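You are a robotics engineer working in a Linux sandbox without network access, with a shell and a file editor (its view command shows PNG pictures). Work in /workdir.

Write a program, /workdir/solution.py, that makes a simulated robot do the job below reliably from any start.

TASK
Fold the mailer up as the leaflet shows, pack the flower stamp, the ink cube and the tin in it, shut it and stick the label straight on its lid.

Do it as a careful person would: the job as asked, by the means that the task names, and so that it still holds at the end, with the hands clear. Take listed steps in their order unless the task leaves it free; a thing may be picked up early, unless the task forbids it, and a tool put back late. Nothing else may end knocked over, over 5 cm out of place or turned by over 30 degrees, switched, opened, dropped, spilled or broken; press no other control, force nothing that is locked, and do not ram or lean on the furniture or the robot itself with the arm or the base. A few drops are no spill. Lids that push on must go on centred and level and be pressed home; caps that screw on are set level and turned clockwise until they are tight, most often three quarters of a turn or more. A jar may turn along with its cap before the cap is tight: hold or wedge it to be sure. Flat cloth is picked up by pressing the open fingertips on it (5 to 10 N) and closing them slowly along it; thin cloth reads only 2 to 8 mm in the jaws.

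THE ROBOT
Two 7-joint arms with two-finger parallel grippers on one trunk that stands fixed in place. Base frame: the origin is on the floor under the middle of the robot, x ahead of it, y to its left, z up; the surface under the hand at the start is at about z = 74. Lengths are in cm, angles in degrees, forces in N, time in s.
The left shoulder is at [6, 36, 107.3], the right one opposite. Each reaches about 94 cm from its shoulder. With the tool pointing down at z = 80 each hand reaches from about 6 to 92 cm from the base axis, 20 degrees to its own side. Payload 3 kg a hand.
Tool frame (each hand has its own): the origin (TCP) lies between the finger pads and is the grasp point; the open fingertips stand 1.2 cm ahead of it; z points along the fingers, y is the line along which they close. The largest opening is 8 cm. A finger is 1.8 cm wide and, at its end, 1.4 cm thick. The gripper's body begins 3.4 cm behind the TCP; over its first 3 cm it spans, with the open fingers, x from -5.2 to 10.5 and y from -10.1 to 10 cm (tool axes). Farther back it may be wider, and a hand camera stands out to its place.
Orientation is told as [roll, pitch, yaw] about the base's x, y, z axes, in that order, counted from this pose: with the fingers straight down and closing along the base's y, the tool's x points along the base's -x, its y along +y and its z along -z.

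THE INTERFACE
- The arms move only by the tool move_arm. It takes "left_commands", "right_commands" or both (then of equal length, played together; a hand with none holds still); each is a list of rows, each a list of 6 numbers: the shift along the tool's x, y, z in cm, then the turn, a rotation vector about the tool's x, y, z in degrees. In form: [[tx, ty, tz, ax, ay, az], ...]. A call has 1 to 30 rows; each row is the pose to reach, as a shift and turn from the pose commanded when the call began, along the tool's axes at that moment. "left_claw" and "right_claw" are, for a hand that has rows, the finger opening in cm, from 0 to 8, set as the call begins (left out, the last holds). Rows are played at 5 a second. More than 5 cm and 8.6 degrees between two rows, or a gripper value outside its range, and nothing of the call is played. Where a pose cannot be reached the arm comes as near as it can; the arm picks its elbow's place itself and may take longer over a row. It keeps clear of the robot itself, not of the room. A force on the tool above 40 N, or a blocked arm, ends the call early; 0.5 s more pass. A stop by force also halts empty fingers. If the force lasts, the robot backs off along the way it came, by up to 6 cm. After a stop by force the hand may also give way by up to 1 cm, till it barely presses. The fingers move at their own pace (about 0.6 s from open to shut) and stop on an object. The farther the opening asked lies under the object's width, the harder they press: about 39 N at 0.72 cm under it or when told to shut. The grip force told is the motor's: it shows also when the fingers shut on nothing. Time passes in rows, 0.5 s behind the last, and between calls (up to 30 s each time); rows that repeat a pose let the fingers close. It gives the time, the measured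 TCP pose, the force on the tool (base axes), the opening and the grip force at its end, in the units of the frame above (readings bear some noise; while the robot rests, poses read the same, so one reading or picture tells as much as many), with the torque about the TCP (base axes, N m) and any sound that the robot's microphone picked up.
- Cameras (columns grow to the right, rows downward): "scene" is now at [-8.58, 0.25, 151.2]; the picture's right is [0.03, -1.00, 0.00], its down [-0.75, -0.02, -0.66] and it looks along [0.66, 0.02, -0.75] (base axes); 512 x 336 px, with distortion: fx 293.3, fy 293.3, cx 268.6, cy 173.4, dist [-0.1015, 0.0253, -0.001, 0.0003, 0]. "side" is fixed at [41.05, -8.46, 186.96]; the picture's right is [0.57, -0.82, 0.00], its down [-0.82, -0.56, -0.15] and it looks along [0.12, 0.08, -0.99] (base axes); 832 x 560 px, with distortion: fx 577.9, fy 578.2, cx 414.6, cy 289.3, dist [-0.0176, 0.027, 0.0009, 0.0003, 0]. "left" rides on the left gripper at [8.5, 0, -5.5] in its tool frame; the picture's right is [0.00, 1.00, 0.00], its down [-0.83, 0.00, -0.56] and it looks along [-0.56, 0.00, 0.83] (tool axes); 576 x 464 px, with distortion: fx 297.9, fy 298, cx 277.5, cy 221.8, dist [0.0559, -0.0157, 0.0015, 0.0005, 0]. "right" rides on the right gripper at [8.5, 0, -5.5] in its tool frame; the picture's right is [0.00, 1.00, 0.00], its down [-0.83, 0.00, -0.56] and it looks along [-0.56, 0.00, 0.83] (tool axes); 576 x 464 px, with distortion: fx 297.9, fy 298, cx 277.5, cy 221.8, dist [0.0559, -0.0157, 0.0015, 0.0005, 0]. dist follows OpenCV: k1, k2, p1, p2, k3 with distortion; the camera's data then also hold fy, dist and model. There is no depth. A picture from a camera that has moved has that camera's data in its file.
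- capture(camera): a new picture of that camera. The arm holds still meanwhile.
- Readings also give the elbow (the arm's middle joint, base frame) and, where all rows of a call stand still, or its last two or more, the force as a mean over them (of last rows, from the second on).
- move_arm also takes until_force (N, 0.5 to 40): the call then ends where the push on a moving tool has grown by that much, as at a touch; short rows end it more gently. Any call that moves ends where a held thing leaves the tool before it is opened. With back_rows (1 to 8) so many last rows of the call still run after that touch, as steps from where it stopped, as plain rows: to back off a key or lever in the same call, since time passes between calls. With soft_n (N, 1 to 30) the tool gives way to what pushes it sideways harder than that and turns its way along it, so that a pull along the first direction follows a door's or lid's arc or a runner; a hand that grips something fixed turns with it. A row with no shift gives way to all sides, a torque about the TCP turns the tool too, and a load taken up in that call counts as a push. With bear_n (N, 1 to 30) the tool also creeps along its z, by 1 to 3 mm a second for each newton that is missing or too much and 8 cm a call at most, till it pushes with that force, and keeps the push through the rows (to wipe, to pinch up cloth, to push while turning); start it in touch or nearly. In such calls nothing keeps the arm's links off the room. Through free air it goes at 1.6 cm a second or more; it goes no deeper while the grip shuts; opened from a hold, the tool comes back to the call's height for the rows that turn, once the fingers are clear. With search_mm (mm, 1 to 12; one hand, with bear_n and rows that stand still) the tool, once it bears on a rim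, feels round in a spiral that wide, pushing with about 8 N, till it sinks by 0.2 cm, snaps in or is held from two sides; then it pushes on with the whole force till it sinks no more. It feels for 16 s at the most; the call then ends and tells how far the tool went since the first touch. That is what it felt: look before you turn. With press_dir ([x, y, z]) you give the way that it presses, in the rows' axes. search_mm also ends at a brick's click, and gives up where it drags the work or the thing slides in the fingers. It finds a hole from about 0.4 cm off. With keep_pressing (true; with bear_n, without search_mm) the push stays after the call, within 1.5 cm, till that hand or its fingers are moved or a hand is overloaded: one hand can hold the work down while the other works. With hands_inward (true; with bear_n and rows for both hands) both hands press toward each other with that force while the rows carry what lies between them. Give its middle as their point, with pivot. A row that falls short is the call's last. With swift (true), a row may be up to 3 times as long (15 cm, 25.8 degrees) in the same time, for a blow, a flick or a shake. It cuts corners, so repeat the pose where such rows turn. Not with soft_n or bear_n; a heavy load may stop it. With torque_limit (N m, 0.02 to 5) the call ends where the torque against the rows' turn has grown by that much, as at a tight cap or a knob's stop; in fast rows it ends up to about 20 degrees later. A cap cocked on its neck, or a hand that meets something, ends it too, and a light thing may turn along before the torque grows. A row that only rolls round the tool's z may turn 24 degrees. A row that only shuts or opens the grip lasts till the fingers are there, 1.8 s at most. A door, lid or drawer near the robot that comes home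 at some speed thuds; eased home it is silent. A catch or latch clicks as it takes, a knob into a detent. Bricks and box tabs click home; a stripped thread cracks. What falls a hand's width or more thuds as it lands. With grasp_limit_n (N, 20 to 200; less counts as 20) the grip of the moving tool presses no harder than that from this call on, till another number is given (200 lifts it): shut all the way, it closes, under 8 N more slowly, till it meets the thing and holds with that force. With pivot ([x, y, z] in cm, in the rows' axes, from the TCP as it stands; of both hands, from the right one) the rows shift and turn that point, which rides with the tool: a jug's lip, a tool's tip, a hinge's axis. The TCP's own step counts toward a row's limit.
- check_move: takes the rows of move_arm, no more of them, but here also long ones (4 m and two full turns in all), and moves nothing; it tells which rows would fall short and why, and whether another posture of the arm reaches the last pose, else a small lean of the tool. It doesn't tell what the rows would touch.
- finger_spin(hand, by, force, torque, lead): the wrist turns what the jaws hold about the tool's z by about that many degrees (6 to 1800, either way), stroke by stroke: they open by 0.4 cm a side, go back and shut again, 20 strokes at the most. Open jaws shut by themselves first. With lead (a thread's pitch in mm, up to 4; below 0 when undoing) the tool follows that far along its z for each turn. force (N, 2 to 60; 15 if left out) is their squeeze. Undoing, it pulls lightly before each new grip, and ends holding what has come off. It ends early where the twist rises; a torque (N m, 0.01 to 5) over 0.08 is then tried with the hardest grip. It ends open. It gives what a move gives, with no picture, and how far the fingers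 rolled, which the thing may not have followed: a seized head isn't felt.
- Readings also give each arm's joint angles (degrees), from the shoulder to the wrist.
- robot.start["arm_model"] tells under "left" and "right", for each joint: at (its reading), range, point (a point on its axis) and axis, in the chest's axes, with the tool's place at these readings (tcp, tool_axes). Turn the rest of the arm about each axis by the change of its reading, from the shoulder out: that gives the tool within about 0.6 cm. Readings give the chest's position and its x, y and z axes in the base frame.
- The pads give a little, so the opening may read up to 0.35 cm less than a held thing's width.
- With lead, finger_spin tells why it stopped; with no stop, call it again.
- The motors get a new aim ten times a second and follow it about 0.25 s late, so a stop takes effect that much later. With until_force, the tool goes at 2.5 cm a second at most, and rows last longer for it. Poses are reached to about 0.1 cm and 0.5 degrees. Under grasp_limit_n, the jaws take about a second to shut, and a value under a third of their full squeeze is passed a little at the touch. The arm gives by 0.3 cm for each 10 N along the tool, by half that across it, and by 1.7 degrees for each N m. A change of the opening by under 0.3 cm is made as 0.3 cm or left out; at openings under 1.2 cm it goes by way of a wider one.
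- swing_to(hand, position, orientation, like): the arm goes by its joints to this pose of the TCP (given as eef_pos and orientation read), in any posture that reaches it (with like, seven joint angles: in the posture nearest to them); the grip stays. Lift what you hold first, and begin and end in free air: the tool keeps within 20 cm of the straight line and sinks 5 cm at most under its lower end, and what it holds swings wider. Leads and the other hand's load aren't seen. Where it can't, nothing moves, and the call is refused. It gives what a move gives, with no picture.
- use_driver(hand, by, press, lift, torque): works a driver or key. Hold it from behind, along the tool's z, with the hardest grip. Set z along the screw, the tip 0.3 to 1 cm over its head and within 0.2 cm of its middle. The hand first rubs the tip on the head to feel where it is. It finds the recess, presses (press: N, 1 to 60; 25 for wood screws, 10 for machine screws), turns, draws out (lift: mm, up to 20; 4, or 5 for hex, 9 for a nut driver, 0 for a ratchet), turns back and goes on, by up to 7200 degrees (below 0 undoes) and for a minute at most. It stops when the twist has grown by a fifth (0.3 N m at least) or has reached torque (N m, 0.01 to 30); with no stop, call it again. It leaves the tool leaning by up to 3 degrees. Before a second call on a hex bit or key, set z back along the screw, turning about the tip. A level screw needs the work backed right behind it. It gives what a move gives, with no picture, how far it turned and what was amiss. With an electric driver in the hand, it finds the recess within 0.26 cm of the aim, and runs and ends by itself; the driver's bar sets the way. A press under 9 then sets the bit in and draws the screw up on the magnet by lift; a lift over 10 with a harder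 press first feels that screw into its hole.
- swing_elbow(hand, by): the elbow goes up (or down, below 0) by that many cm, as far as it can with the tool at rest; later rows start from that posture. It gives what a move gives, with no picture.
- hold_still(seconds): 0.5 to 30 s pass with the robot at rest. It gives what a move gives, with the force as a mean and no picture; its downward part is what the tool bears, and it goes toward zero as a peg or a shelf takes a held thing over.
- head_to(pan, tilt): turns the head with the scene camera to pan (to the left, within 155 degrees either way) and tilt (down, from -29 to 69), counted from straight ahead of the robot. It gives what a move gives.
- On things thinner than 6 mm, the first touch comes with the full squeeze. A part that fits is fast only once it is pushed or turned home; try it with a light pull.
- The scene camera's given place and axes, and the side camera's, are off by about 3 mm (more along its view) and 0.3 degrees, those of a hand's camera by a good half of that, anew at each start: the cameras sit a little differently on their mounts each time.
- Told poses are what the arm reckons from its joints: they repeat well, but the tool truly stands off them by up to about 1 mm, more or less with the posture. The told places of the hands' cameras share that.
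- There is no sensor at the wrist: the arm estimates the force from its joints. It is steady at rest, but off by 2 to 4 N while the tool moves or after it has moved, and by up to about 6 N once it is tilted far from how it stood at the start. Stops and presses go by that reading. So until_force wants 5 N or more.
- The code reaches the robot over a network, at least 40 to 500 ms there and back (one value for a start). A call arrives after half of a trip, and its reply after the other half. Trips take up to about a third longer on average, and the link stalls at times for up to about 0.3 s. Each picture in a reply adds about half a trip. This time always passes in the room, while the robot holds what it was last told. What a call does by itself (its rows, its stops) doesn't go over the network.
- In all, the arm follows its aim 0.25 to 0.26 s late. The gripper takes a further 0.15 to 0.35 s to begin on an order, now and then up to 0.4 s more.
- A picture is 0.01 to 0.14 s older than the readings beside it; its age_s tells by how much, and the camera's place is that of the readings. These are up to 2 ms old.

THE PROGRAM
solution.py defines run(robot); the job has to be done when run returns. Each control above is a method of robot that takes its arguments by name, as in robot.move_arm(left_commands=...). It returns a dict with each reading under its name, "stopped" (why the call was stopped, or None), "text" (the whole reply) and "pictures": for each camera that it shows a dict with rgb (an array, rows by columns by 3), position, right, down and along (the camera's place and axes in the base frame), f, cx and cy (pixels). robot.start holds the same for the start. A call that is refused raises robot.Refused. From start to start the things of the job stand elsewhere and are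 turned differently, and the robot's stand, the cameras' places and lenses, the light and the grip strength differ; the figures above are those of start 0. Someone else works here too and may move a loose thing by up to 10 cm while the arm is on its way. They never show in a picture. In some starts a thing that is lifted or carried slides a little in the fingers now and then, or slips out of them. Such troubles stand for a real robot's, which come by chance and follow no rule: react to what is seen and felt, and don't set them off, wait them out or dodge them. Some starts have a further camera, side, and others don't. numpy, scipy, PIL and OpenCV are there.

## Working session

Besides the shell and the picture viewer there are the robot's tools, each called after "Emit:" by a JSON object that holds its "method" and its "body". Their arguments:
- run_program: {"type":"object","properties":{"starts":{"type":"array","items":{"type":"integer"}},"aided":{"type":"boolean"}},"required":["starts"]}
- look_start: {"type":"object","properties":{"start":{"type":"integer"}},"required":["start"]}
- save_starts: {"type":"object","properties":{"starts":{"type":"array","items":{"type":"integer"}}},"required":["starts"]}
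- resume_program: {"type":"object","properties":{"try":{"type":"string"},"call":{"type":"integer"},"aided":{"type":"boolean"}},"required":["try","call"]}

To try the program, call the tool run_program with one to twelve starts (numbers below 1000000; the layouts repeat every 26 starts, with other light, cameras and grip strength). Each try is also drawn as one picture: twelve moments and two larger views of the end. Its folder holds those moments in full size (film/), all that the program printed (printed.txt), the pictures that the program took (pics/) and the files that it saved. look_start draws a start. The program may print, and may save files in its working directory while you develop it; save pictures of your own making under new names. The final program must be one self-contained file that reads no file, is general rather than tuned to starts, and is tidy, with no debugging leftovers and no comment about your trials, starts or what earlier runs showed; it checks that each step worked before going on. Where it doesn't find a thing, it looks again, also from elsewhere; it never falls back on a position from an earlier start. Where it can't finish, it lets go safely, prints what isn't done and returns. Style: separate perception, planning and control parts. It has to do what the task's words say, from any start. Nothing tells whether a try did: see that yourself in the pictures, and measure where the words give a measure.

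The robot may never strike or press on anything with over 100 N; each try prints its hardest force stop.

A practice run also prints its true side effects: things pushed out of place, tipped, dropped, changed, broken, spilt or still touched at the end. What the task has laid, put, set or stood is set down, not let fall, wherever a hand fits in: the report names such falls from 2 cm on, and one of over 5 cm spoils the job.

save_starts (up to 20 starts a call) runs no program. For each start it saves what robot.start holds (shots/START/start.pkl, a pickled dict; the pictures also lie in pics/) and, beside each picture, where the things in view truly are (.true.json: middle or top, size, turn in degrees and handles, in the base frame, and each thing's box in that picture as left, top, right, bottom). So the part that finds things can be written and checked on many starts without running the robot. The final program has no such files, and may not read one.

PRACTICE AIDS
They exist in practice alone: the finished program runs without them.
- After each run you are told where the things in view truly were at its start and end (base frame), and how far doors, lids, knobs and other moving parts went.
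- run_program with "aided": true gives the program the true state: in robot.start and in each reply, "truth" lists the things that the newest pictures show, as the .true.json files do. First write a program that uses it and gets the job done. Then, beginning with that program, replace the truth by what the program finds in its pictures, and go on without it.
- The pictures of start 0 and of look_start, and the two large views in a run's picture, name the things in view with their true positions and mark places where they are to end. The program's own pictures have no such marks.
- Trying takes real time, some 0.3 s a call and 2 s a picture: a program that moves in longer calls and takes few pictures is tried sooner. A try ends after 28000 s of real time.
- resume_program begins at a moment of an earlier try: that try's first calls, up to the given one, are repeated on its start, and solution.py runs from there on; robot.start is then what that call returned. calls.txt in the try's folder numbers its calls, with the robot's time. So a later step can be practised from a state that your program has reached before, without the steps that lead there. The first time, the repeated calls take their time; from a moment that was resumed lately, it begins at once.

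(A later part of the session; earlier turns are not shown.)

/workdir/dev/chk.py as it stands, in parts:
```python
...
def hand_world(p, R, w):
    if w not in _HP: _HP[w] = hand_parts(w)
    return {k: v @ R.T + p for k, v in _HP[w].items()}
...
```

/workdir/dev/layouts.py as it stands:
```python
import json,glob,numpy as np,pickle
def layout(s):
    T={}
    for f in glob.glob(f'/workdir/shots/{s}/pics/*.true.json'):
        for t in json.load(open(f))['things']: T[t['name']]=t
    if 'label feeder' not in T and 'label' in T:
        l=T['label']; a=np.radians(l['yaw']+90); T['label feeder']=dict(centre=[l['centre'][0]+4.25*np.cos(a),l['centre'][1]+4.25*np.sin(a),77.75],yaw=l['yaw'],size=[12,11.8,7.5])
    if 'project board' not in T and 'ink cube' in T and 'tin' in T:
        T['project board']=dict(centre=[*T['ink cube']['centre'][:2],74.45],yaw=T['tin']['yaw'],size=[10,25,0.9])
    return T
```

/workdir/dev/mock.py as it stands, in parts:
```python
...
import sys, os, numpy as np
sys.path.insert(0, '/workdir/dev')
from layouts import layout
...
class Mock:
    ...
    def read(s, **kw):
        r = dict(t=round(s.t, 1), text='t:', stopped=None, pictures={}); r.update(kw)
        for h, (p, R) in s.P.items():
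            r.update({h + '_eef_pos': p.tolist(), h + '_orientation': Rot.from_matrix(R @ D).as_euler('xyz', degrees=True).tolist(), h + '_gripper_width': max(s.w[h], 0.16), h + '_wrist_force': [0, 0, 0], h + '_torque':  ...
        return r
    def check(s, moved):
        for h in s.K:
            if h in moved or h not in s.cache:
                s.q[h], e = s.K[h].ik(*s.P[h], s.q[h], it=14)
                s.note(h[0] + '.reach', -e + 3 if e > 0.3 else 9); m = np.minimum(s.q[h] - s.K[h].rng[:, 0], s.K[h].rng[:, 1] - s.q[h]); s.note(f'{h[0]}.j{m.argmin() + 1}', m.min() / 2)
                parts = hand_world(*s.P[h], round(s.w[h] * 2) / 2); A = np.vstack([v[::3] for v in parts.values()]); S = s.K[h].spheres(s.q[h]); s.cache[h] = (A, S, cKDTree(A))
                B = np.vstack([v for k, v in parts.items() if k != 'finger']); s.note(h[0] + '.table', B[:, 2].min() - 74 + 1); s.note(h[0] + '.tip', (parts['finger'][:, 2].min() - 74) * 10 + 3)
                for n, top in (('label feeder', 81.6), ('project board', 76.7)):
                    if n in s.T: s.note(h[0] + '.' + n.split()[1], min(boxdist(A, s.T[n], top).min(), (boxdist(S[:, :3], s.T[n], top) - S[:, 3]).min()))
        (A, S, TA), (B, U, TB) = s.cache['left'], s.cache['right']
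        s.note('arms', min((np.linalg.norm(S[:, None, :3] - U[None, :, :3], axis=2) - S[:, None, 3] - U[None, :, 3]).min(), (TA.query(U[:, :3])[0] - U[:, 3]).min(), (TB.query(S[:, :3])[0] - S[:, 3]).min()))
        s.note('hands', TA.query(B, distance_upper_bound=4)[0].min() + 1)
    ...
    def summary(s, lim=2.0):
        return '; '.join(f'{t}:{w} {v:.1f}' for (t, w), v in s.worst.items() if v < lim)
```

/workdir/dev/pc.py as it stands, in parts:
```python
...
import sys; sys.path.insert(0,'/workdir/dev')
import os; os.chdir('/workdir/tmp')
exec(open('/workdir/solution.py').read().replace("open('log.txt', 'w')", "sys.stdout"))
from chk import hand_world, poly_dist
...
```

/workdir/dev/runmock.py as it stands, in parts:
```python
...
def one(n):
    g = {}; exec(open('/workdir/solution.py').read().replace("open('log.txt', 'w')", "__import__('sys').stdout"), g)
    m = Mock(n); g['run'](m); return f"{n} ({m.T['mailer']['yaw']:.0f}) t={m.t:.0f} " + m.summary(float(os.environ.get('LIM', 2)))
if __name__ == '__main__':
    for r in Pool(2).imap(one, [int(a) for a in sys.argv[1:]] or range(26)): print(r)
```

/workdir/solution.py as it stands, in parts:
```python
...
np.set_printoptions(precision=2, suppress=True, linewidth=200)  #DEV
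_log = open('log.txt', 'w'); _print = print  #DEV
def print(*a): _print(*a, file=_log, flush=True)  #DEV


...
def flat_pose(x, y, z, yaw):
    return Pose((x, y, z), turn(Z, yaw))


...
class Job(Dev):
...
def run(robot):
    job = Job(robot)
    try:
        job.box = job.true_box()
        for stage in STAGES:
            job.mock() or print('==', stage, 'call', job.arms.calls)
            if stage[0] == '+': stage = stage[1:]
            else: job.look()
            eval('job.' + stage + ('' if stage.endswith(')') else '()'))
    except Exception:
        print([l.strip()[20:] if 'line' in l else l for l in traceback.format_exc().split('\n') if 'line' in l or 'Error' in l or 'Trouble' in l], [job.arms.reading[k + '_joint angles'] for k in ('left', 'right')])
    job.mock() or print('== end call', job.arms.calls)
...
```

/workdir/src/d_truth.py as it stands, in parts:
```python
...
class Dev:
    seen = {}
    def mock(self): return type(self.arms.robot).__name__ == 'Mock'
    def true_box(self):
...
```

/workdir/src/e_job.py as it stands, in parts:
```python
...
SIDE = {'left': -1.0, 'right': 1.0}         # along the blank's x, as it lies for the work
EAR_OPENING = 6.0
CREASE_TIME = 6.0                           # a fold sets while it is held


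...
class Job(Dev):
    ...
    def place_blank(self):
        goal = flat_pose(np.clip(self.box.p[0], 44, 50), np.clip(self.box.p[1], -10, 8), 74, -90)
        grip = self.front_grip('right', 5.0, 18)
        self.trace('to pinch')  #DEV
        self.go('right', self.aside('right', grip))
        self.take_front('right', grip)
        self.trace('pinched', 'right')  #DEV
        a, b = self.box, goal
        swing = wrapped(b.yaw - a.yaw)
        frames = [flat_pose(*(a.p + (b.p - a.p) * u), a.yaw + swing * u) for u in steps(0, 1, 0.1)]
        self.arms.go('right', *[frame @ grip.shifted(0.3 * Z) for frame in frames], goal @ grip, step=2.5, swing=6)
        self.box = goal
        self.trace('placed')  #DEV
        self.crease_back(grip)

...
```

```bash
cd /workdir && ./L 1 190 | sed 's/ q=.*//'
```

```text
/workdir/runs/047_start25 05:44:09
== lift_front call 0
0 to front: (50.1,-3.6,0.1 -84 0) 
12 floor: (50.1,-3.6,0.1 -84 0)  | r p=[  5.07 -13.45   1.24] F=[-1.7  1.3 -1.3] w=0.0
20 edge: (50.2,-3.6,0.1 -84 0)  | r p=[  4.95 -12.82   1.31] F=[-0.6 -0.5 -1.1] w=0.0
23 40: (50.2,-3.6,0.1 -83 0) F=5 | r p=[  5.14 -11.31   4.95] F=[ 0.3 -0.7 -0.5] w=0.0
26 72: (50.2,-3.6,0.1 -83 0) F=5 | r p=[ 5.24 -8.64  6.59] F=[-0.3  0.7 -2. ] w=0.0
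31 front over: (50.2,-3.6,0.1 -83 0) F=5 | r p=[ 5.3  -5.49  5.7 ] F=[-0.6 -0.6  0.1] w=0.0
39 front up: f~4 b~0 (50.2,-3.6,0.1 -83 0) 
== place_blank call 14
39 to pinch: f~4 b~0 (50.2,-3.6,0.1 -83 0) 
48 pinched: (50.2,-3.6,0.1 -83 0) F=5 | r p=[ 4.99 -5.82  4.92] F=[ 0.1  1.2 -1.5] w=0.0
50 placed: (50.2,-3.6,0.1 -83 0) F=5
58 pressed: (50.2,-3.6,0.1 -83 0) F=5
60 half: (50.3,-3.6,0.1 -83 0) F=5 | r p=[ 5.05 -0.88 13.37] F=[-0.3 -1.4 -1.2] w=0.0
70 over: (50.3,-3.6,0.1 -83 0)  | r p=[ 5.02 13.41 14.74] F=[-0.1  1.9 -2.5] w=0.0
75 unpressed: (50.3,-3.6,0.1 -83 0) F=5
78 down: (50.3,-3.6,0.1 -83 0) F=5
81 open: (50.3,-3.6,0.1 -83 0) F=5
82 free: (50.3,-3.6,0.1 -83 0) F=5
== first_half call 32
92 to deep front: b~0 (50.3,-3.6,0.1 -83 0) F=5
104 deep front: b~0 (50.3,-3.6,0.1 -83 0) F=5 | r p=[ 4.28 -7.16  4.06] F=[ 1.  -2.  -0.6] w=8.0
108 front done: (50.3,-3.6,0.1 -83 0) F=5
108 to deep back: (50.3,-3.6,0.1 -83 0) F=5
117 behind: (50.3,-3.6,0.1 -83 0) F=5 | r p=[ 3.02  9.44 20.78] F=[0.3 2.2 0.1] w=0.0
119 B88: f~4 (50.3,-3.6,0.1 -83 0)  | r p=[3.09 8.08 5.32] F=[-1.1  2.6 -2.2] w=0.0
121 B120: f~4 (50.3,-3.6,0.1 -83 0)  | r p=[3.06 4.66 5.35] F=[-0.1  0.6 -0.5] w=0.0
129 deep back: (50.3,-3.6,0.1 -83 0) F=5 | r p=[3.08 2.45 3.96] F=[-2.4 -0.6 -3.1] w=0.0
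131 back done: f~4 (50.3,-3.6,0.1 -83 0) 
135 away: (50.3,-3.6,0.1 -83 0) F=5
   >> 140.4 ['stopped in row 3 (right hand): the force on the tool passed its limit at 40 N (the readings are from after the stop); the commanded pose is now the measured one']
['line 723, in run', 'e 1, in <module>', 'line 706, in first_half', 'line 555, in fold_ears', 'line 363, in go', 'line 256, in go', 'line 226, in move', 'line 252, in _play', "    raise Trou
== end call 51
```

View /workdir/runs/047_start25/film.png

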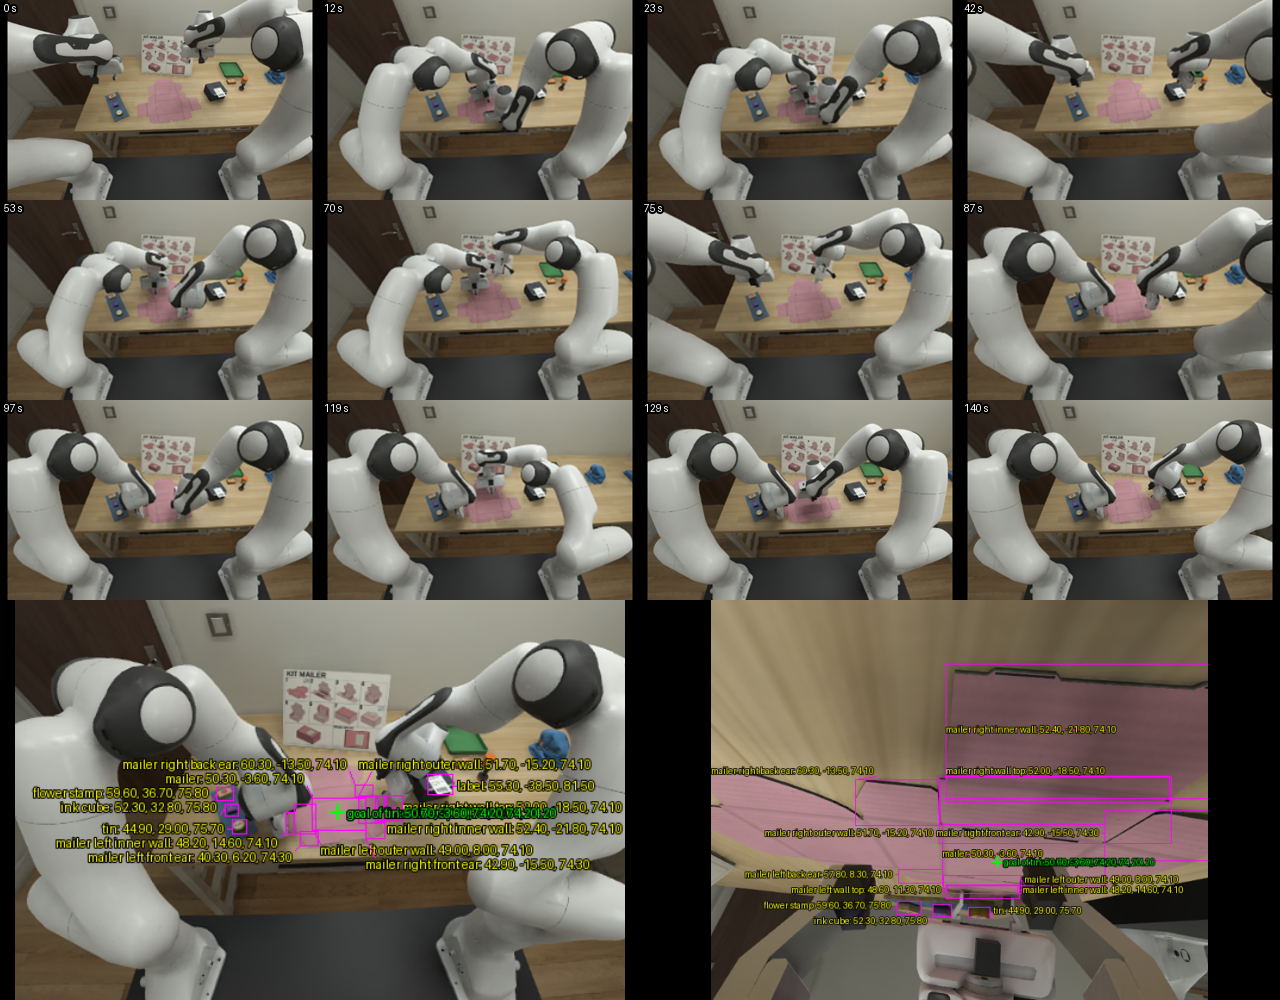

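```bash
cd /workdir && for d in runs/01[1-9]* runs/02* runs/03* runs/04*; do if [ -f $d/log.txt ]; then grep -E '^[0-9]+ (floor|edge|40|72|front over)( [0-9.]+ floor [-0-9.]+)?:' $d/log.txt | sed "s|^|${d#runs/} |" | sed 's/ w=.*//' | cut -c1-170; fi; done | head -90
```

```text
019_start25 17 edge: (50.1,-3.6,0.1 -84 0) 
019_start25 30 front over: (50.6,-3.6,0.1 -83 0) F=2 F=[-2.02 -0.99 -1.  ]
020_start25 17 floor: (50.1,-3.6,0.1 -84 0)  | r p=[  2.63 -13.6    1.25] F=[ 0.1  1.2 -0.8]
020_start25 20 edge: (50.1,-3.6,0.1 -84 0)  | r p=[  2.63 -12.92   1.27] F=[-1.8 -0.8 -1.7]
020_start25 20 edge: (50.1,-3.6,0.1 -84 0)  | l p=[2.32 3.26 1.75] F=[-5.5 -6.7 25.1]
020_start25 24 40: (50.1,-3.6,0.1 -84 0) F=36 | r p=[  2.59 -11.67   4.96] F=[  0.3 -12.8   6.4]
022_start25 10 floor: (50.1,-3.6,0.1 -84 0)  | r p=[  5.03 -13.54   1.23] F=[ 0.   0.  -0.4]
022_start25 18 edge: (50.1,-3.6,0.1 -84 0)  | r p=[  5.04 -12.86   1.31] F=[-1.1 -1.7 -0.8]
022_start25 21 40: (50.2,-3.6,0.1 -83 0) F=36 | r p=[  5.11 -11.59   5.02] F=[-2.2 -6.1  2.8]
022_start25 23 72: (50.2,-3.6,0.1 -83 0) F=68 | r p=[ 5.3  -8.73  7.06] F=[  0.9 -11.2  19.7]
022_start25 28 front over: (50.2,-3.6,0.1 -83 0) F=105 | r p=[ 5.39 -5.61  5.66] F=[ 0.7 -1.2 -3.8]
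033_start25 194 edge 21.24 floor 0.08: f~79 b~69 (51.6,-3.7,0.1 -89 0) Lfe=90 | l p=[-22.64  -0.96   1.31] F=[-1.7  1.5 -0.6]
034_start25 194 edge 21.22 floor 0.10: f~79 b~69 (51.6,-3.7,0.1 -89 0) Lfe=90 | l p=[-22.62  -0.99   1.28] F=[-2.2  0.6  0.5]
035_start25 194 edge 21.22 floor 0.09: f~79 b~69 (51.6,-3.7,0.1 -89 0) Lfe=90 | l p=[-22.62  -0.94   1.33] F=[-2.6  0.8 -0.5]
036_start25 194 edge 21.22 floor 0.09: f~79 b~69 (51.6,-3.7,0.1 -89 0) Lfe=90 | l p=[-22.62  -0.94   1.33] F=[-2.6  0.8 -0.5]
036_start25 197 40: f~76 b~73 (51.6,-3.7,0.1 -88 0) Lt=15 Li=24 Lfe=90 Lbe=87 | l p=[-21.32  -1.03   5.13] F=[-5.1 -1.7  1.3]
037_start25 194 edge 21.24 floor 0.08: f~79 b~69 (51.6,-3.7,0.1 -89 0) Lfe=90 | l p=[-22.64  -0.96   1.31] F=[-1.7  1.5 -0.6]
037_start25 197 40: f~76 b~73 (51.6,-3.7,0.1 -88 0) Lt=14 Li=25 Lfe=90 Lbe=87 | l p=[-21.26  -1.01   5.12] F=[-5.1 -2.   1.3]
038_start25 209 edge 21.29 floor 0.07: f~87 b~83 (51.7,-3.7,0.1 -89 0) Lfe=90 | l p=[-22.69  -0.9    1.28] F=[-1.  -1.7  0.5]
038_start25 212 40: f~89 b~81 (51.6,-3.7,0.1 -89 0) Lt=21 Li=17 Lfe=90 Lbe=87 | l p=[-21.3   -1.01   5.16] F=[-3.5 -1.5 -0.2]
039_start25 209 edge 21.38 floor 0.08: f~87 b~83 (51.7,-3.7,0.1 -89 0) Lfe=90 | l p=[-22.78  -0.92   1.27] F=[ 0.3 -1.2  0. ]
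039_start25 212 40: f~87 b~83 (51.7,-3.7,0.1 -89 0) Lt=19 Li=16 Lfe=90 Lbe=87 | l p=[-21.28  -1.01   5.13] F=[-3.9 -1.5 -0.3]
040_start25 209 edge 21.23 floor 0.07: f~87 b~83 (51.7,-3.7,0.1 -89 0) Lfe=90 | l p=[-22.63  -1.06   1.28] F=[-1.8 -0.3 -0.5]
040_start25 212 40: f~87 b~83 (51.7,-3.7,0.1 -89 0) Lt=15 Li=24 Lfe=90 Lbe=87 | l p=[-21.28  -0.98   5.17] F=[-4.4 -1.1  0.7]
041_start25 209 edge 21.23 floor 0.09: f~87 b~83 (51.7,-3.7,0.1 -89 0) Lfe=90 | l p=[-22.63  -0.96   1.26] F=[-0.7 -0.4  0.2]
041_start25 212 40: f~87 b~83 (51.7,-3.7,0.1 -89 0) Lt=18 Li=21 Lfe=90 Lbe=87 | l p=[-21.28  -1.02   5.16] F=[-4.5 -1.7  0.6]
042_start25 208 edge 21.47 floor 0.09: f~87 b~83 (51.7,-3.7,0.1 -89 0) Lfe=90 | l p=[-22.87  -0.98   1.27] F=[-0.8  0.1  0.2]
042_start25 212 40: f~87 b~83 (51.7,-3.7,0.1 -89 0) Lo=2 Lt=17 Li=16 Lfe=90 Lbe=87 | l p=[-21.22  -1.01   5.2 ] F=[-4.4  0.2 -0.4]
047_start25 12 floor: (50.1,-3.6,0.1 -84 0)  | r p=[  5.07 -13.45   1.24] F=[-1.7  1.3 -1.3]
047_start25 20 edge: (50.2,-3.6,0.1 -84 0)  | r p=[  4.95 -12.82   1.31] F=[-0.6 -0.5 -1.1]
047_start25 23 40: (50.2,-3.6,0.1 -83 0) F=5 | r p=[  5.14 -11.31   4.95] F=[ 0.3 -0.7 -0.5]
047_start25 26 72: (50.2,-3.6,0.1 -83 0) F=5 | r p=[ 5.24 -8.64  6.59] F=[-0.3  0.7 -2. ]
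047_start25 31 front over: (50.2,-3.6,0.1 -83 0) F=5 | r p=[ 5.3  -5.49  5.7 ] F=[-0.6 -0.6  0.1]
```

```bash
cd /workdir && cat > dev/sweep.py <<'E'
"""height map of the hands' sweep in the blank's frame after it is placed"""
import sys, os; sys.path.insert(0, '/workdir/dev'); os.chdir('/workdir/tmp')
from mock import *; import cv2
class Rec(Mock):
    H = {}; on = False
    def check(s, moved):
        if s.tag == 'placed': s.on = True
        if not s.on: return
        B = s.job.box
        for h in moved:
            A = np.vstack(list(hand_world(*s.P[h], round(s.w[h] * 2) / 2).values())); A = (A - B.p) @ B.R; A = A[A[:, 2] < 9]
            M = s.H.setdefault(s.tag, np.full((100, 100), 99.)); ij = np.floor(A[:, :2] + 50).astype(int).clip(0, 99)
            np.minimum.at(M, (ij[:, 0], ij[:, 1]), A[:, 2])
g = {}; exec(open('/workdir/solution.py').read().replace("open('log.txt', 'w')", "__import__('sys').stdout").replace("    job = Job(robot)\n", "    job = Job(robot); robot.job = job\n"), g)
m = Rec(25); g['run'](m); pickle.dump(m.H, open('sweep.pkl', 'wb'))
for lim, sg in ((8.3, 1), (3.4, -1), (1.5, -1)):
    print('limit', lim, 'side', sg)
    for Y in range(-20, 32, 3):
        best = max(((sg * (i - 50 + (sg > 0)), t) for t, M in m.H.items() for i in range(100) if M[i, Y + 50:Y + 53].min() < lim), default=None)
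        print(f'Y{Y}:', best, end='; ')
    print()
E
OMP_NUM_THREADS=1 python3 dev/sweep.py
```

```text
['e 718, in run', 'e 303, in true_box', "KeyError: 'mailer'"] [[5.0, -26.3, 6.3, 147.1, 3.2, 59.1, 9.0], [9.6, 14.7, 4.6, 110.2, -1.4, 55.1, 14.9]]
== end call 0
limit 8.3 side 1
Y-20: None; Y-17: None; Y-14: None; Y-11: None; Y-8: None; Y-5: None; Y-2: None; Y1: None; Y4: None; Y7: None; Y10: None; Y13: None; Y16: None; Y19: None; Y22: None; Y25: None; Y28: None; Y31: None; 
limit 3.4 side -1
Y-20: None; Y-17: None; Y-14: None; Y-11: None; Y-8: None; Y-5: None; Y-2: None; Y1: None; Y4: None; Y7: None; Y10: None; Y13: None; Y16: None; Y19: None; Y22: None; Y25: None; Y28: None; Y31: None; 
limit 1.5 side -1
Y-20: None; Y-17: None; Y-14: None; Y-11: None; Y-8: None; Y-5: None; Y-2: None; Y1: None; Y4: None; Y7: None; Y10: None; Y13: None; Y16: None; Y19: None; Y22: None; Y25: None; Y28: None; Y31: None; 
```

```bash
cd /workdir && sed -i "s/type(self.arms.robot).__name__ == 'Mock'/hasattr(self.arms.robot, 'worst')/" src/d_truth.py && ./build lift_front place_blank first_half left_half "go('left', job.here('left').shifted(vec(-5,0,3)))" "hold_wall('left')" "let_go('right')" "side('right')" && OMP_NUM_THREADS=1 python3 dev/sweep.py
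```

```text
limit 8.3 side 1
Y-20: (17, 'to deep front'); Y-17: (18, 'back ear back'); Y-14: (26, 'wall held'); Y-11: (26, 'wall held'); Y-8: (24, 'back ear back'); Y-5: (34, 'wall held'); Y-2: (34, 'wall held'); Y1: (34, 'wall held'); Y4: (30, 'away'); Y7: (22, 'ears done'); Y10: (20, 'at back ear'); Y13: (19, 'away'); Y16: (8, 'deep back'); Y19: (8, 'back done'); Y22: (-7, 'placed'); Y25: (-9, 'over'); Y28: None; Y31: None; 
limit 3.4 side -1
Y-20: (-3, 'to deep front'); Y-17: None; Y-14: (-3, 'to deep front'); Y-11: (15, 'back ear back'); Y-8: (20, 'free'); Y-5: (27, 'free'); Y-2: (27, 'free'); Y1: (26, 'ears done'); Y4: (26, 'ears done'); Y7: (15, 'ears done'); Y10: (12, 'placed'); Y13: (20, 'placed'); Y16: (-1, 'deep back'); Y19: (12, 'placed'); Y22: (12, 'placed'); Y25: None; Y28: None; Y31: None; 
limit 1.5 side -1
Y-20: None; Y-17: None; Y-14: (-4, 'to deep front'); Y-11: None; Y-8: (19, 'free'); Y-5: (19, 'free'); Y-2: (25, 'front righted'); Y1: (19, 'free'); Y4: None; Y7: (11, 'placed'); Y10: (11, 'placed'); Y13: None; Y16: None; Y19: (12, 'placed'); Y22: (12, 'placed'); Y25: None; Y28: None; Y31: None; 
```

```bash
cd /workdir && python3 - <<'E'
p='src/e_job.py'; s=open(p).read()
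s=s.replace("goal = flat_pose(np.clip(self.box.p[0], 44, 50), np.clip(self.box.p[1], -10, 8), 74, -90)","goal = flat_pose(*GOAL, 74, -90)")
s=s.replace("EAR_OPENING = 6.0\n","EAR_OPENING = 6.0\nGOAL = (43, -4)  #DEV\n")
open(p,'w').write(s)
E
cat > dev/grid.py <<'E'
import sys, os; sys.path.insert(0, '/workdir/dev'); os.chdir('/workdir/tmp')
from mock import Mock
from multiprocessing import Pool
def one(c):
    g = {}; exec(open('/workdir/solution.py').read().replace("open('log.txt', 'w')", "__import__('sys').stdout"), g); g['GOAL'] = c
    m = Mock(25); m.T.pop('label feeder'); m.T.pop('project board'); m.T['mailer'] = dict(centre=[*c, 74], yaw=-90); g['run'](m); return f"{c} t={m.t:.0f} " + m.summary(float(os.environ.get('LIM', 1.5)))
if __name__ == '__main__':
    for r in Pool(2).imap(one, eval(sys.argv[1])): print(r)
E
./build place_blank first_half left_half "go('left', job.here('left').shifted(vec(-5,0,3)))" "hold_wall('left')" "let_go('right')" "side('right')"; time OMP_NUM_THREADS=1 python3 dev/grid.py "[(x,y) for x in (32,38,44,50) for y in (-18,-6,6)]"
```

```text
(32, -18) t=409 to pinch:r.reach -37.1; to pinch:r.j4 0.0; to pinch:r.j2 0.0; pinched:r.reach -38.0; pinched:r.j2 0.0; pressed:r.reach -36.9; pressed:r.j2 0.0; pressed:r.j4 0.0; over:r.reach -8.3; over:r.j4 0.0; unpressed:r.reach -1.3; unpressed:r.j4 0.0; down:r.reach 0.7; down:r.j4 0.0; open:r.reach -28.1; open:r.j4 0.0; open:r.j2 0.0; to deep front:r.reach -38.4; to deep front:r.j2 0.0; deep front:r.reach -37.1; deep front:r.j2 0.0; to deep back:r.reach -22.1; to deep back:r.j2 0.0; to deep back:r.j4 0.0; away:r.j4 1.2; back ear back:r.reach -36.3; back ear back:r.j4 0.0; back ear back:r.j2 0.0; at front ear:r.reach -40.8; at front ear:r.j2 0.0; 60 front ear:r.reach -43.1; 60 front ear:r.j2 0.0; deep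 front ear:r.reach -43.0; deep front ear:r.j2 0.0; front ear back:r.reach -37.2; front ear back:r.j2 0.0; ears done:r.reach -26.1; ears done:r.j4 0.0; back ear back:l.j7 0.0; at front ear:l.j7 0.7; 60:arms -1.0; 88:arms -1.0; opened:arms 0.9; wall held:r.reach -6.7; wall held:r.j4 0.0; edge 20.55 floor 0.03:r.reach -4.3; edge 20.55 floor 0.03:r.j4 0.0; 40:r.reach -6.6; 40:r.j4 0.0; inner up:r.reach -8.3; inner up:r.j4 0.0; pinched:r.j4 0.0; 30:r.reach -2.9; 30:r.j4 0.0; 60:r.j4 0.0; opened:r.reach -7.8; opened:r.j4 0.0; free:r.reach -1.4; free:r.j4 0.0; raised 45:r.j4 1.5; raised 90:r.reach 0.1; raised 90:r.j4 0.0; upright:r.reach 0.4; upright:r.j4 0.0; rolled:r.reach 0.8; rolled:r.j4 0.0; rocked 6:r.reach 1.3; rocked 6:r.j4 0.0; rocked -6:r.reach 1.2; rocked -6:r.j4 0.0; squeezed:r.reach -4.1; squeezed:r.j4 0.0; rocked 8:r.reach 1.3; rocked 8:r.j4 0.0; rocked -8:r.reach 1.2; rocked -8:r.j4 0.0; rocked 10:r.reach 1.3; rocked 10:r.j4 0.0; rocked -10:r.reach 1.2; rocked -10:r.j4 0.0
(32, -6) t=409 to pinch:r.reach -5.1; to pinch:r.j4 0.0; pinched:r.j4 0.4; over:r.reach -1.9; over:r.j4 0.0; open:r.reach -7.1; open:r.j4 0.0; to deep front:r.reach -10.4; to deep front:r.j4 0.0; to deep front:arms 1.4; deep front:r.reach -5.7; deep front:r.j4 0.0; to deep back:r.reach -6.4; to deep back:r.j4 0.0; B88:arms 1.4; B120:arms 1.0; deep back:arms 1.2; away:r.j4 1.4; 60 back ear:arms -2.3; deep back ear:arms -0.2; back ear back:r.reach -8.0; back ear back:r.j4 0.0; at front ear:r.reach -1.4; at front ear:r.j4 0.0; front ear back:r.j4 1.5; ears done:r.j4 0.0; deep back ear:l.j6 0.0; back ear back:l.reach 0.2; back ear back:l.j6 0.8; back ear back:l.j7 0.0; front righted:l.j4 1.1; wall held:r.j4 0.0; edge 20.55 floor 0.03:r.reach -1.0; edge 20.55 floor 0.03:r.j4 0.0; 40:r.reach -1.6; 40:r.j4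 0.0; inner up:r.reach -0.1; inner up:r.j4 0.0; opened:r.reach -3.2; opened:r.j4 0.0; free:r.reach -1.1; free:r.j4 0.0
(32, 6) t=409 over:l.reach -1.2; over:l.j4 0.0; free:l.reach -4.3; free:l.j4 0.0; 60 back ear:arms -2.3; deep back ear:r.j6 0.0; deep back ear:arms -0.2; back ear back:r.reach 0.2; back ear back:r.j6 0.8; back ear back:r.j7 0.0; ears done:l.reach -4.0; ears done:l.j4 0.0; back ear back:l.reach -7.9; back ear back:l.j4 0.0; at front ear:l.reach -1.4; at front ear:l.j4 0.0; front ear back:l.j4 1.5; back righted:l.j4 0.6; front righted:l.reach -6.6; front righted:l.j4 0.0; edge 20.55 floor 0.08:l.reach -0.9; edge 20.55 floor 0.08:l.j4 0.0; 40:l.reach -1.0; 40:l.j4 0.0; inner up:l.reach 0.7; inner up:l.j4 0.0; pinched:l.j4 0.7; 60:arms -0.8; 88:arms -0.8; opened:l.reach -2.6; opened:l.j4 0.0; opened:arms 0.1; released:l.reach -0.0; released:l.j4 0.0; wall held:r.j4 0.7
(38, -18) t=407 to pinch:r.reach -8.0; to pinch:r.j4 0.0; over:r.j4 1.0; open:r.reach -5.5; open:r.j4 0.0; to deep front:r.reach -43.1; to deep front:r.j4 0.0; to deep front:r.j2 0.0; deep front:r.reach -41.9; deep front:r.j2 0.0; to deep back:r.reach -24.1; to deep back:r.j4 0.0; back ear back:r.reach -9.8; back ear back:r.j4 0.0; front ear back:r.j4 0.5; ears done:r.j4 1.0; 60:arms -0.4; 88:arms -0.4; opened:arms 1.3; wall held:r.j4 1.4; 40:r.j4 1.4; inner up:r.j4 1.0; opened:r.j4 1.1
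(38, -6) t=407 to pinch:r.j4 1.0; open:r.j4 0.7; to deep front:r.reach -1.3; to deep front:r.j4 0.0; deep front:r.j4 0.0; to deep back:r.j4 0.0; back ear back:r.j4 0.0; 60:arms -0.4; 88:arms -0.4; opened:arms 0.3; wall held:r.j4 1.4
(38, 6) t=407 back ear back:l.j4 0.0; front righted:l.j4 1.2
(44, -18) t=407 to pinch:r.j4 1.5; to deep front:r.reach -12.8; to deep front:r.j4 0.0; deep front:r.reach -3.3; deep front:r.j4 0.0; to deep back:r.reach -1.7; to deep back:r.j4 0.0; back ear back:r.j4 0.4; 60:arms -0.8; 88:arms -0.8; opened:arms 0.0
(44, -6) t=407 to deep front:r.j4 1.3; 60:arms 1.1; 88:arms 1.1
(44, 6) t=407 
(50, -18) t=407 pinched:arms -5.4; pressed:arms -7.3; over:arms -5.2; over:l.reach -49.5; over:l.j2 0.0; over:l.j4 0.0; down:arms -7.1; free:l.reach -57.3; free:l.j2 0.0; free:arms -2.8; to deep front:r.j4 0.0; to deep back:arms -0.3; behind:arms -4.5; B88:arms -5.4; B120:arms -5.2; deep back:arms -5.4; back done:arms -3.2; at back ear:arms -0.4; 60 back ear:arms -2.3; deep back ear:arms -2.1; back ear back:arms -3.9; at front ear:arms -0.4; 60 front ear:arms -2.7; deep front ear:arms -2.4; front ear back:arms -1.8; ears done:arms -0.4; ears done:l.reach -53.8; ears done:l.j2 0.0; at back ear:l.reach -49.9; at back ear:l.j2 0.0; 60 back ear:l.reach -50.5; 60 back ear:l.j2 0.0; deep back ear:l.reach -50.4; deep back ear:l.j2 0.0; back ear back:l.reach -57.3; back ear back:l.j2 0.0; at front ear:l.reach -42.6; at front ear:l.j2 0.0; 60 front ear:l.reach -38.5; 60 front ear:l.j2 0.0; deep front ear:l.reach -39.0; deep front ear:l.j2 0.0; front ear back:l.reach -43.3; front ear back:l.j2 0.0; back righted:l.reach -52.1; back righted:l.j2 0.0; back righted:arms -2.2; front righted:l.reach -45.2; front righted:l.j2 0.0; front righted:arms -1.0; edge 20.55 floor 0.08:l.reach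 -40.7; edge 20.55 floor 0.08:l.j2 0.0; 40:l.reach -40.7; 40:l.j2 0.0; 40:arms -5.3; inner up:l.reach -40.5; inner up:l.j2 0.0; inner up:arms -5.0; pinched:l.reach -37.5; pinched:l.j2 0.0; 30:l.reach -34.3; 30:l.j2 0.0; 30:arms -6.2; 60:l.reach -29.2; 60:l.j2 0.0; 60:arms -6.1; 88:l.reach -23.7; 88:l.j2 0.0; 88:arms -5.8; opened:l.reach -49.7; opened:l.j2 0.0; opened:arms -6.1; raised 45:l.reach -54.0; raised 45:l.j2 0.0; raised 45:arms -4.7; raised 90:l.reach -51.3; raised 90:l.j2 0.0; raised 90:arms -6.1; upright:l.reach -32.2; upright:l.j2 0.0; upright:arms -7.0; down:l.reach -32.3; down:l.j2 0.0; rolled:l.reach -32.2; rolled:l.j2 0.0; rolled:arms -6.4; pressed:l.reach -31.9; pressed:l.j2 0.0; rocked 6:l.reach -31.9; rocked 6:l.j2 0.0; rocked 6:arms -7.0; rocked -6:l.reach -31.9; rocked -6:l.j2 0.0; rocked -6:arms -6.4; squeezed:l.reach -37.8; squeezed:l.j2 0.0; squeezed:arms -7.8; rocked 8:l.reach -31.9; rocked 8:l.j2 0.0; rocked 8:arms -7.3; rocked -8:l.reach -31.9; rocked -8:l.j2 0.0; rocked -8:arms -6.4; rocked 10:l.reach -31.9; rocked 10:l.j2 0.0; rocked 10:arms -7.6; rocked -10:l.reach -31.9; rocked -10:l.j2 0.0; rocked -10:arms -6.4; released:l.reach -58.4; released:l.j2 0.0; released:arms -3.9; wall held:arms -2.8; edge 20.55 floor 0.03:arms -1.4
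(50, -6) t=407 60:arms 0.8; 88:arms 0.8
(50, 6) t=407 60:arms 1.0; 88:arms 1.0
real	0m36.248s
user	1m11.117s
sys	0m0.072s
```

```bash
cd /workdir && grep -h 'pinched' runs/0{2,3,4}*/log.txt | sed 's/ q=.*//' | sed 's/.*|//' | head -8; python3 - <<'E'
import json,glob
for f in ['shots/25/pics/000_side.true.json']:
    for t in json.load(open(f))['things']:
        if t['name'] in('label','label feeder','tin','ink cube','flower stamp','project board','mailer inside','mailer lid'): print(t)
import pickle
S=pickle.load(open('shots/25/start.pkl','rb')); print(S['arm_model']['right']['range'], S['arm_model']['left']['range'])
E
```

```text
 r p=[ 5.05 -5.85  4.95] F=[-0.6  1.2 -0.7] w=0.0
 r p=[ 5.12 -5.31  5.7 ] F=[-1.6  6.1 17. ] w=0.18
 r p=[ 5.14 -5.22  5.84] F=[-0.6  8.2 16.8] w=0.21
 r p=[ 5.12 -5.82  4.9 ] F=[ 0.1 -0.1  0. ] w=0.16
 l p=[-15.33  -0.98   5.56] F=[-2.7 -1.4  4.5] w=0.16
 l p=[-15.27  -0.99   5.52] F=[-4.   0.3  2.4] w=0.18
 l p=[-15.27  -0.98   5.54] F=[-1.9  2.4  2.4] w=0.18
 l p=[-15.12  -0.96   5.67] F=[ 0.8 -0.4  2.5] w=0.18
{'name': 'flower stamp', 'centre': [59.6, 36.7, 75.8], 'size': [5.0, 3.2, 1.8], 'yaw': -58.0, 'tilt': 0, 'foot_top_z': [74.9, 76.7], 'box': [279, 216, 304, 233]}
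{'name': 'mailer inside', 'top': [50.5, -3.5, 74.2], 'size': [13.2, 9.1], 'yaw': -84.0}
{'name': 'ink cube', 'centre': [52.3, 32.8, 75.8], 'size': [3.4, 3.4, 1.8], 'yaw': -68.0, 'tilt': 0, 'foot_top_z': [74.9, 76.7]}
{'name': 'tin', 'centre': [44.9, 29.0, 75.7], 'size': [4.4, 4.4, 1.7], 'yaw': -62.0, 'tilt': 0, 'foot_top_z': [74.9, 76.6], 'box': [271, 292, 294, 315]}
{'name': 'label', 'centre': [55.3, -38.5, 81.5], 'size': [5.6, 8.0, 0.0], 'yaw': -76.0, 'tilt': 0, 'foot_top_z': [81.4, 81.6], 'box': [633, 409, 646, 421]}
{'name': 'label feeder', 'centre': [59.5, -37.5, 77.7], 'size': [12.0, 11.8, 7.5], 'yaw': -76.0, 'tilt': 0, 'foot_top_z': [74.0, 81.5], 'box': [594, 368, 669, 444]}
{'name': 'mailer lid', 'centre': [67.8, -1.6, 74.1], 'moves': 'turns', 'axis': [0.11, -0.99, 0.0], 'pivot': [62.1, -2.3, 74.1], 'now': -0.0, 'shut_open': [90.0, 0.0], 'box': [429, 246, 523, 326]}
{'name': 'project board', 'centre': [52.3, 32.8, 74.4], 'size': [10.0, 25.0, 0.9], 'yaw': -62.0, 'tilt': 0, 'foot_top_z': [74.0, 74.9], 'box': [256, 207, 319, 327]}
[[-164.0, 164.0], [-99.0, 99.0], [-164.0, 164.0], [6.0, 174.0], [-164.0, 164.0], [-33.0, 179.0], [-209.0, 119.0]] [[-164.0, 164.0], [-99.0, 99.0], [-164.0, 164.0], [6.0, 174.0], [-164.0, 164.0], [-33.0, 179.0], [-209.0, 119.0]]
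```

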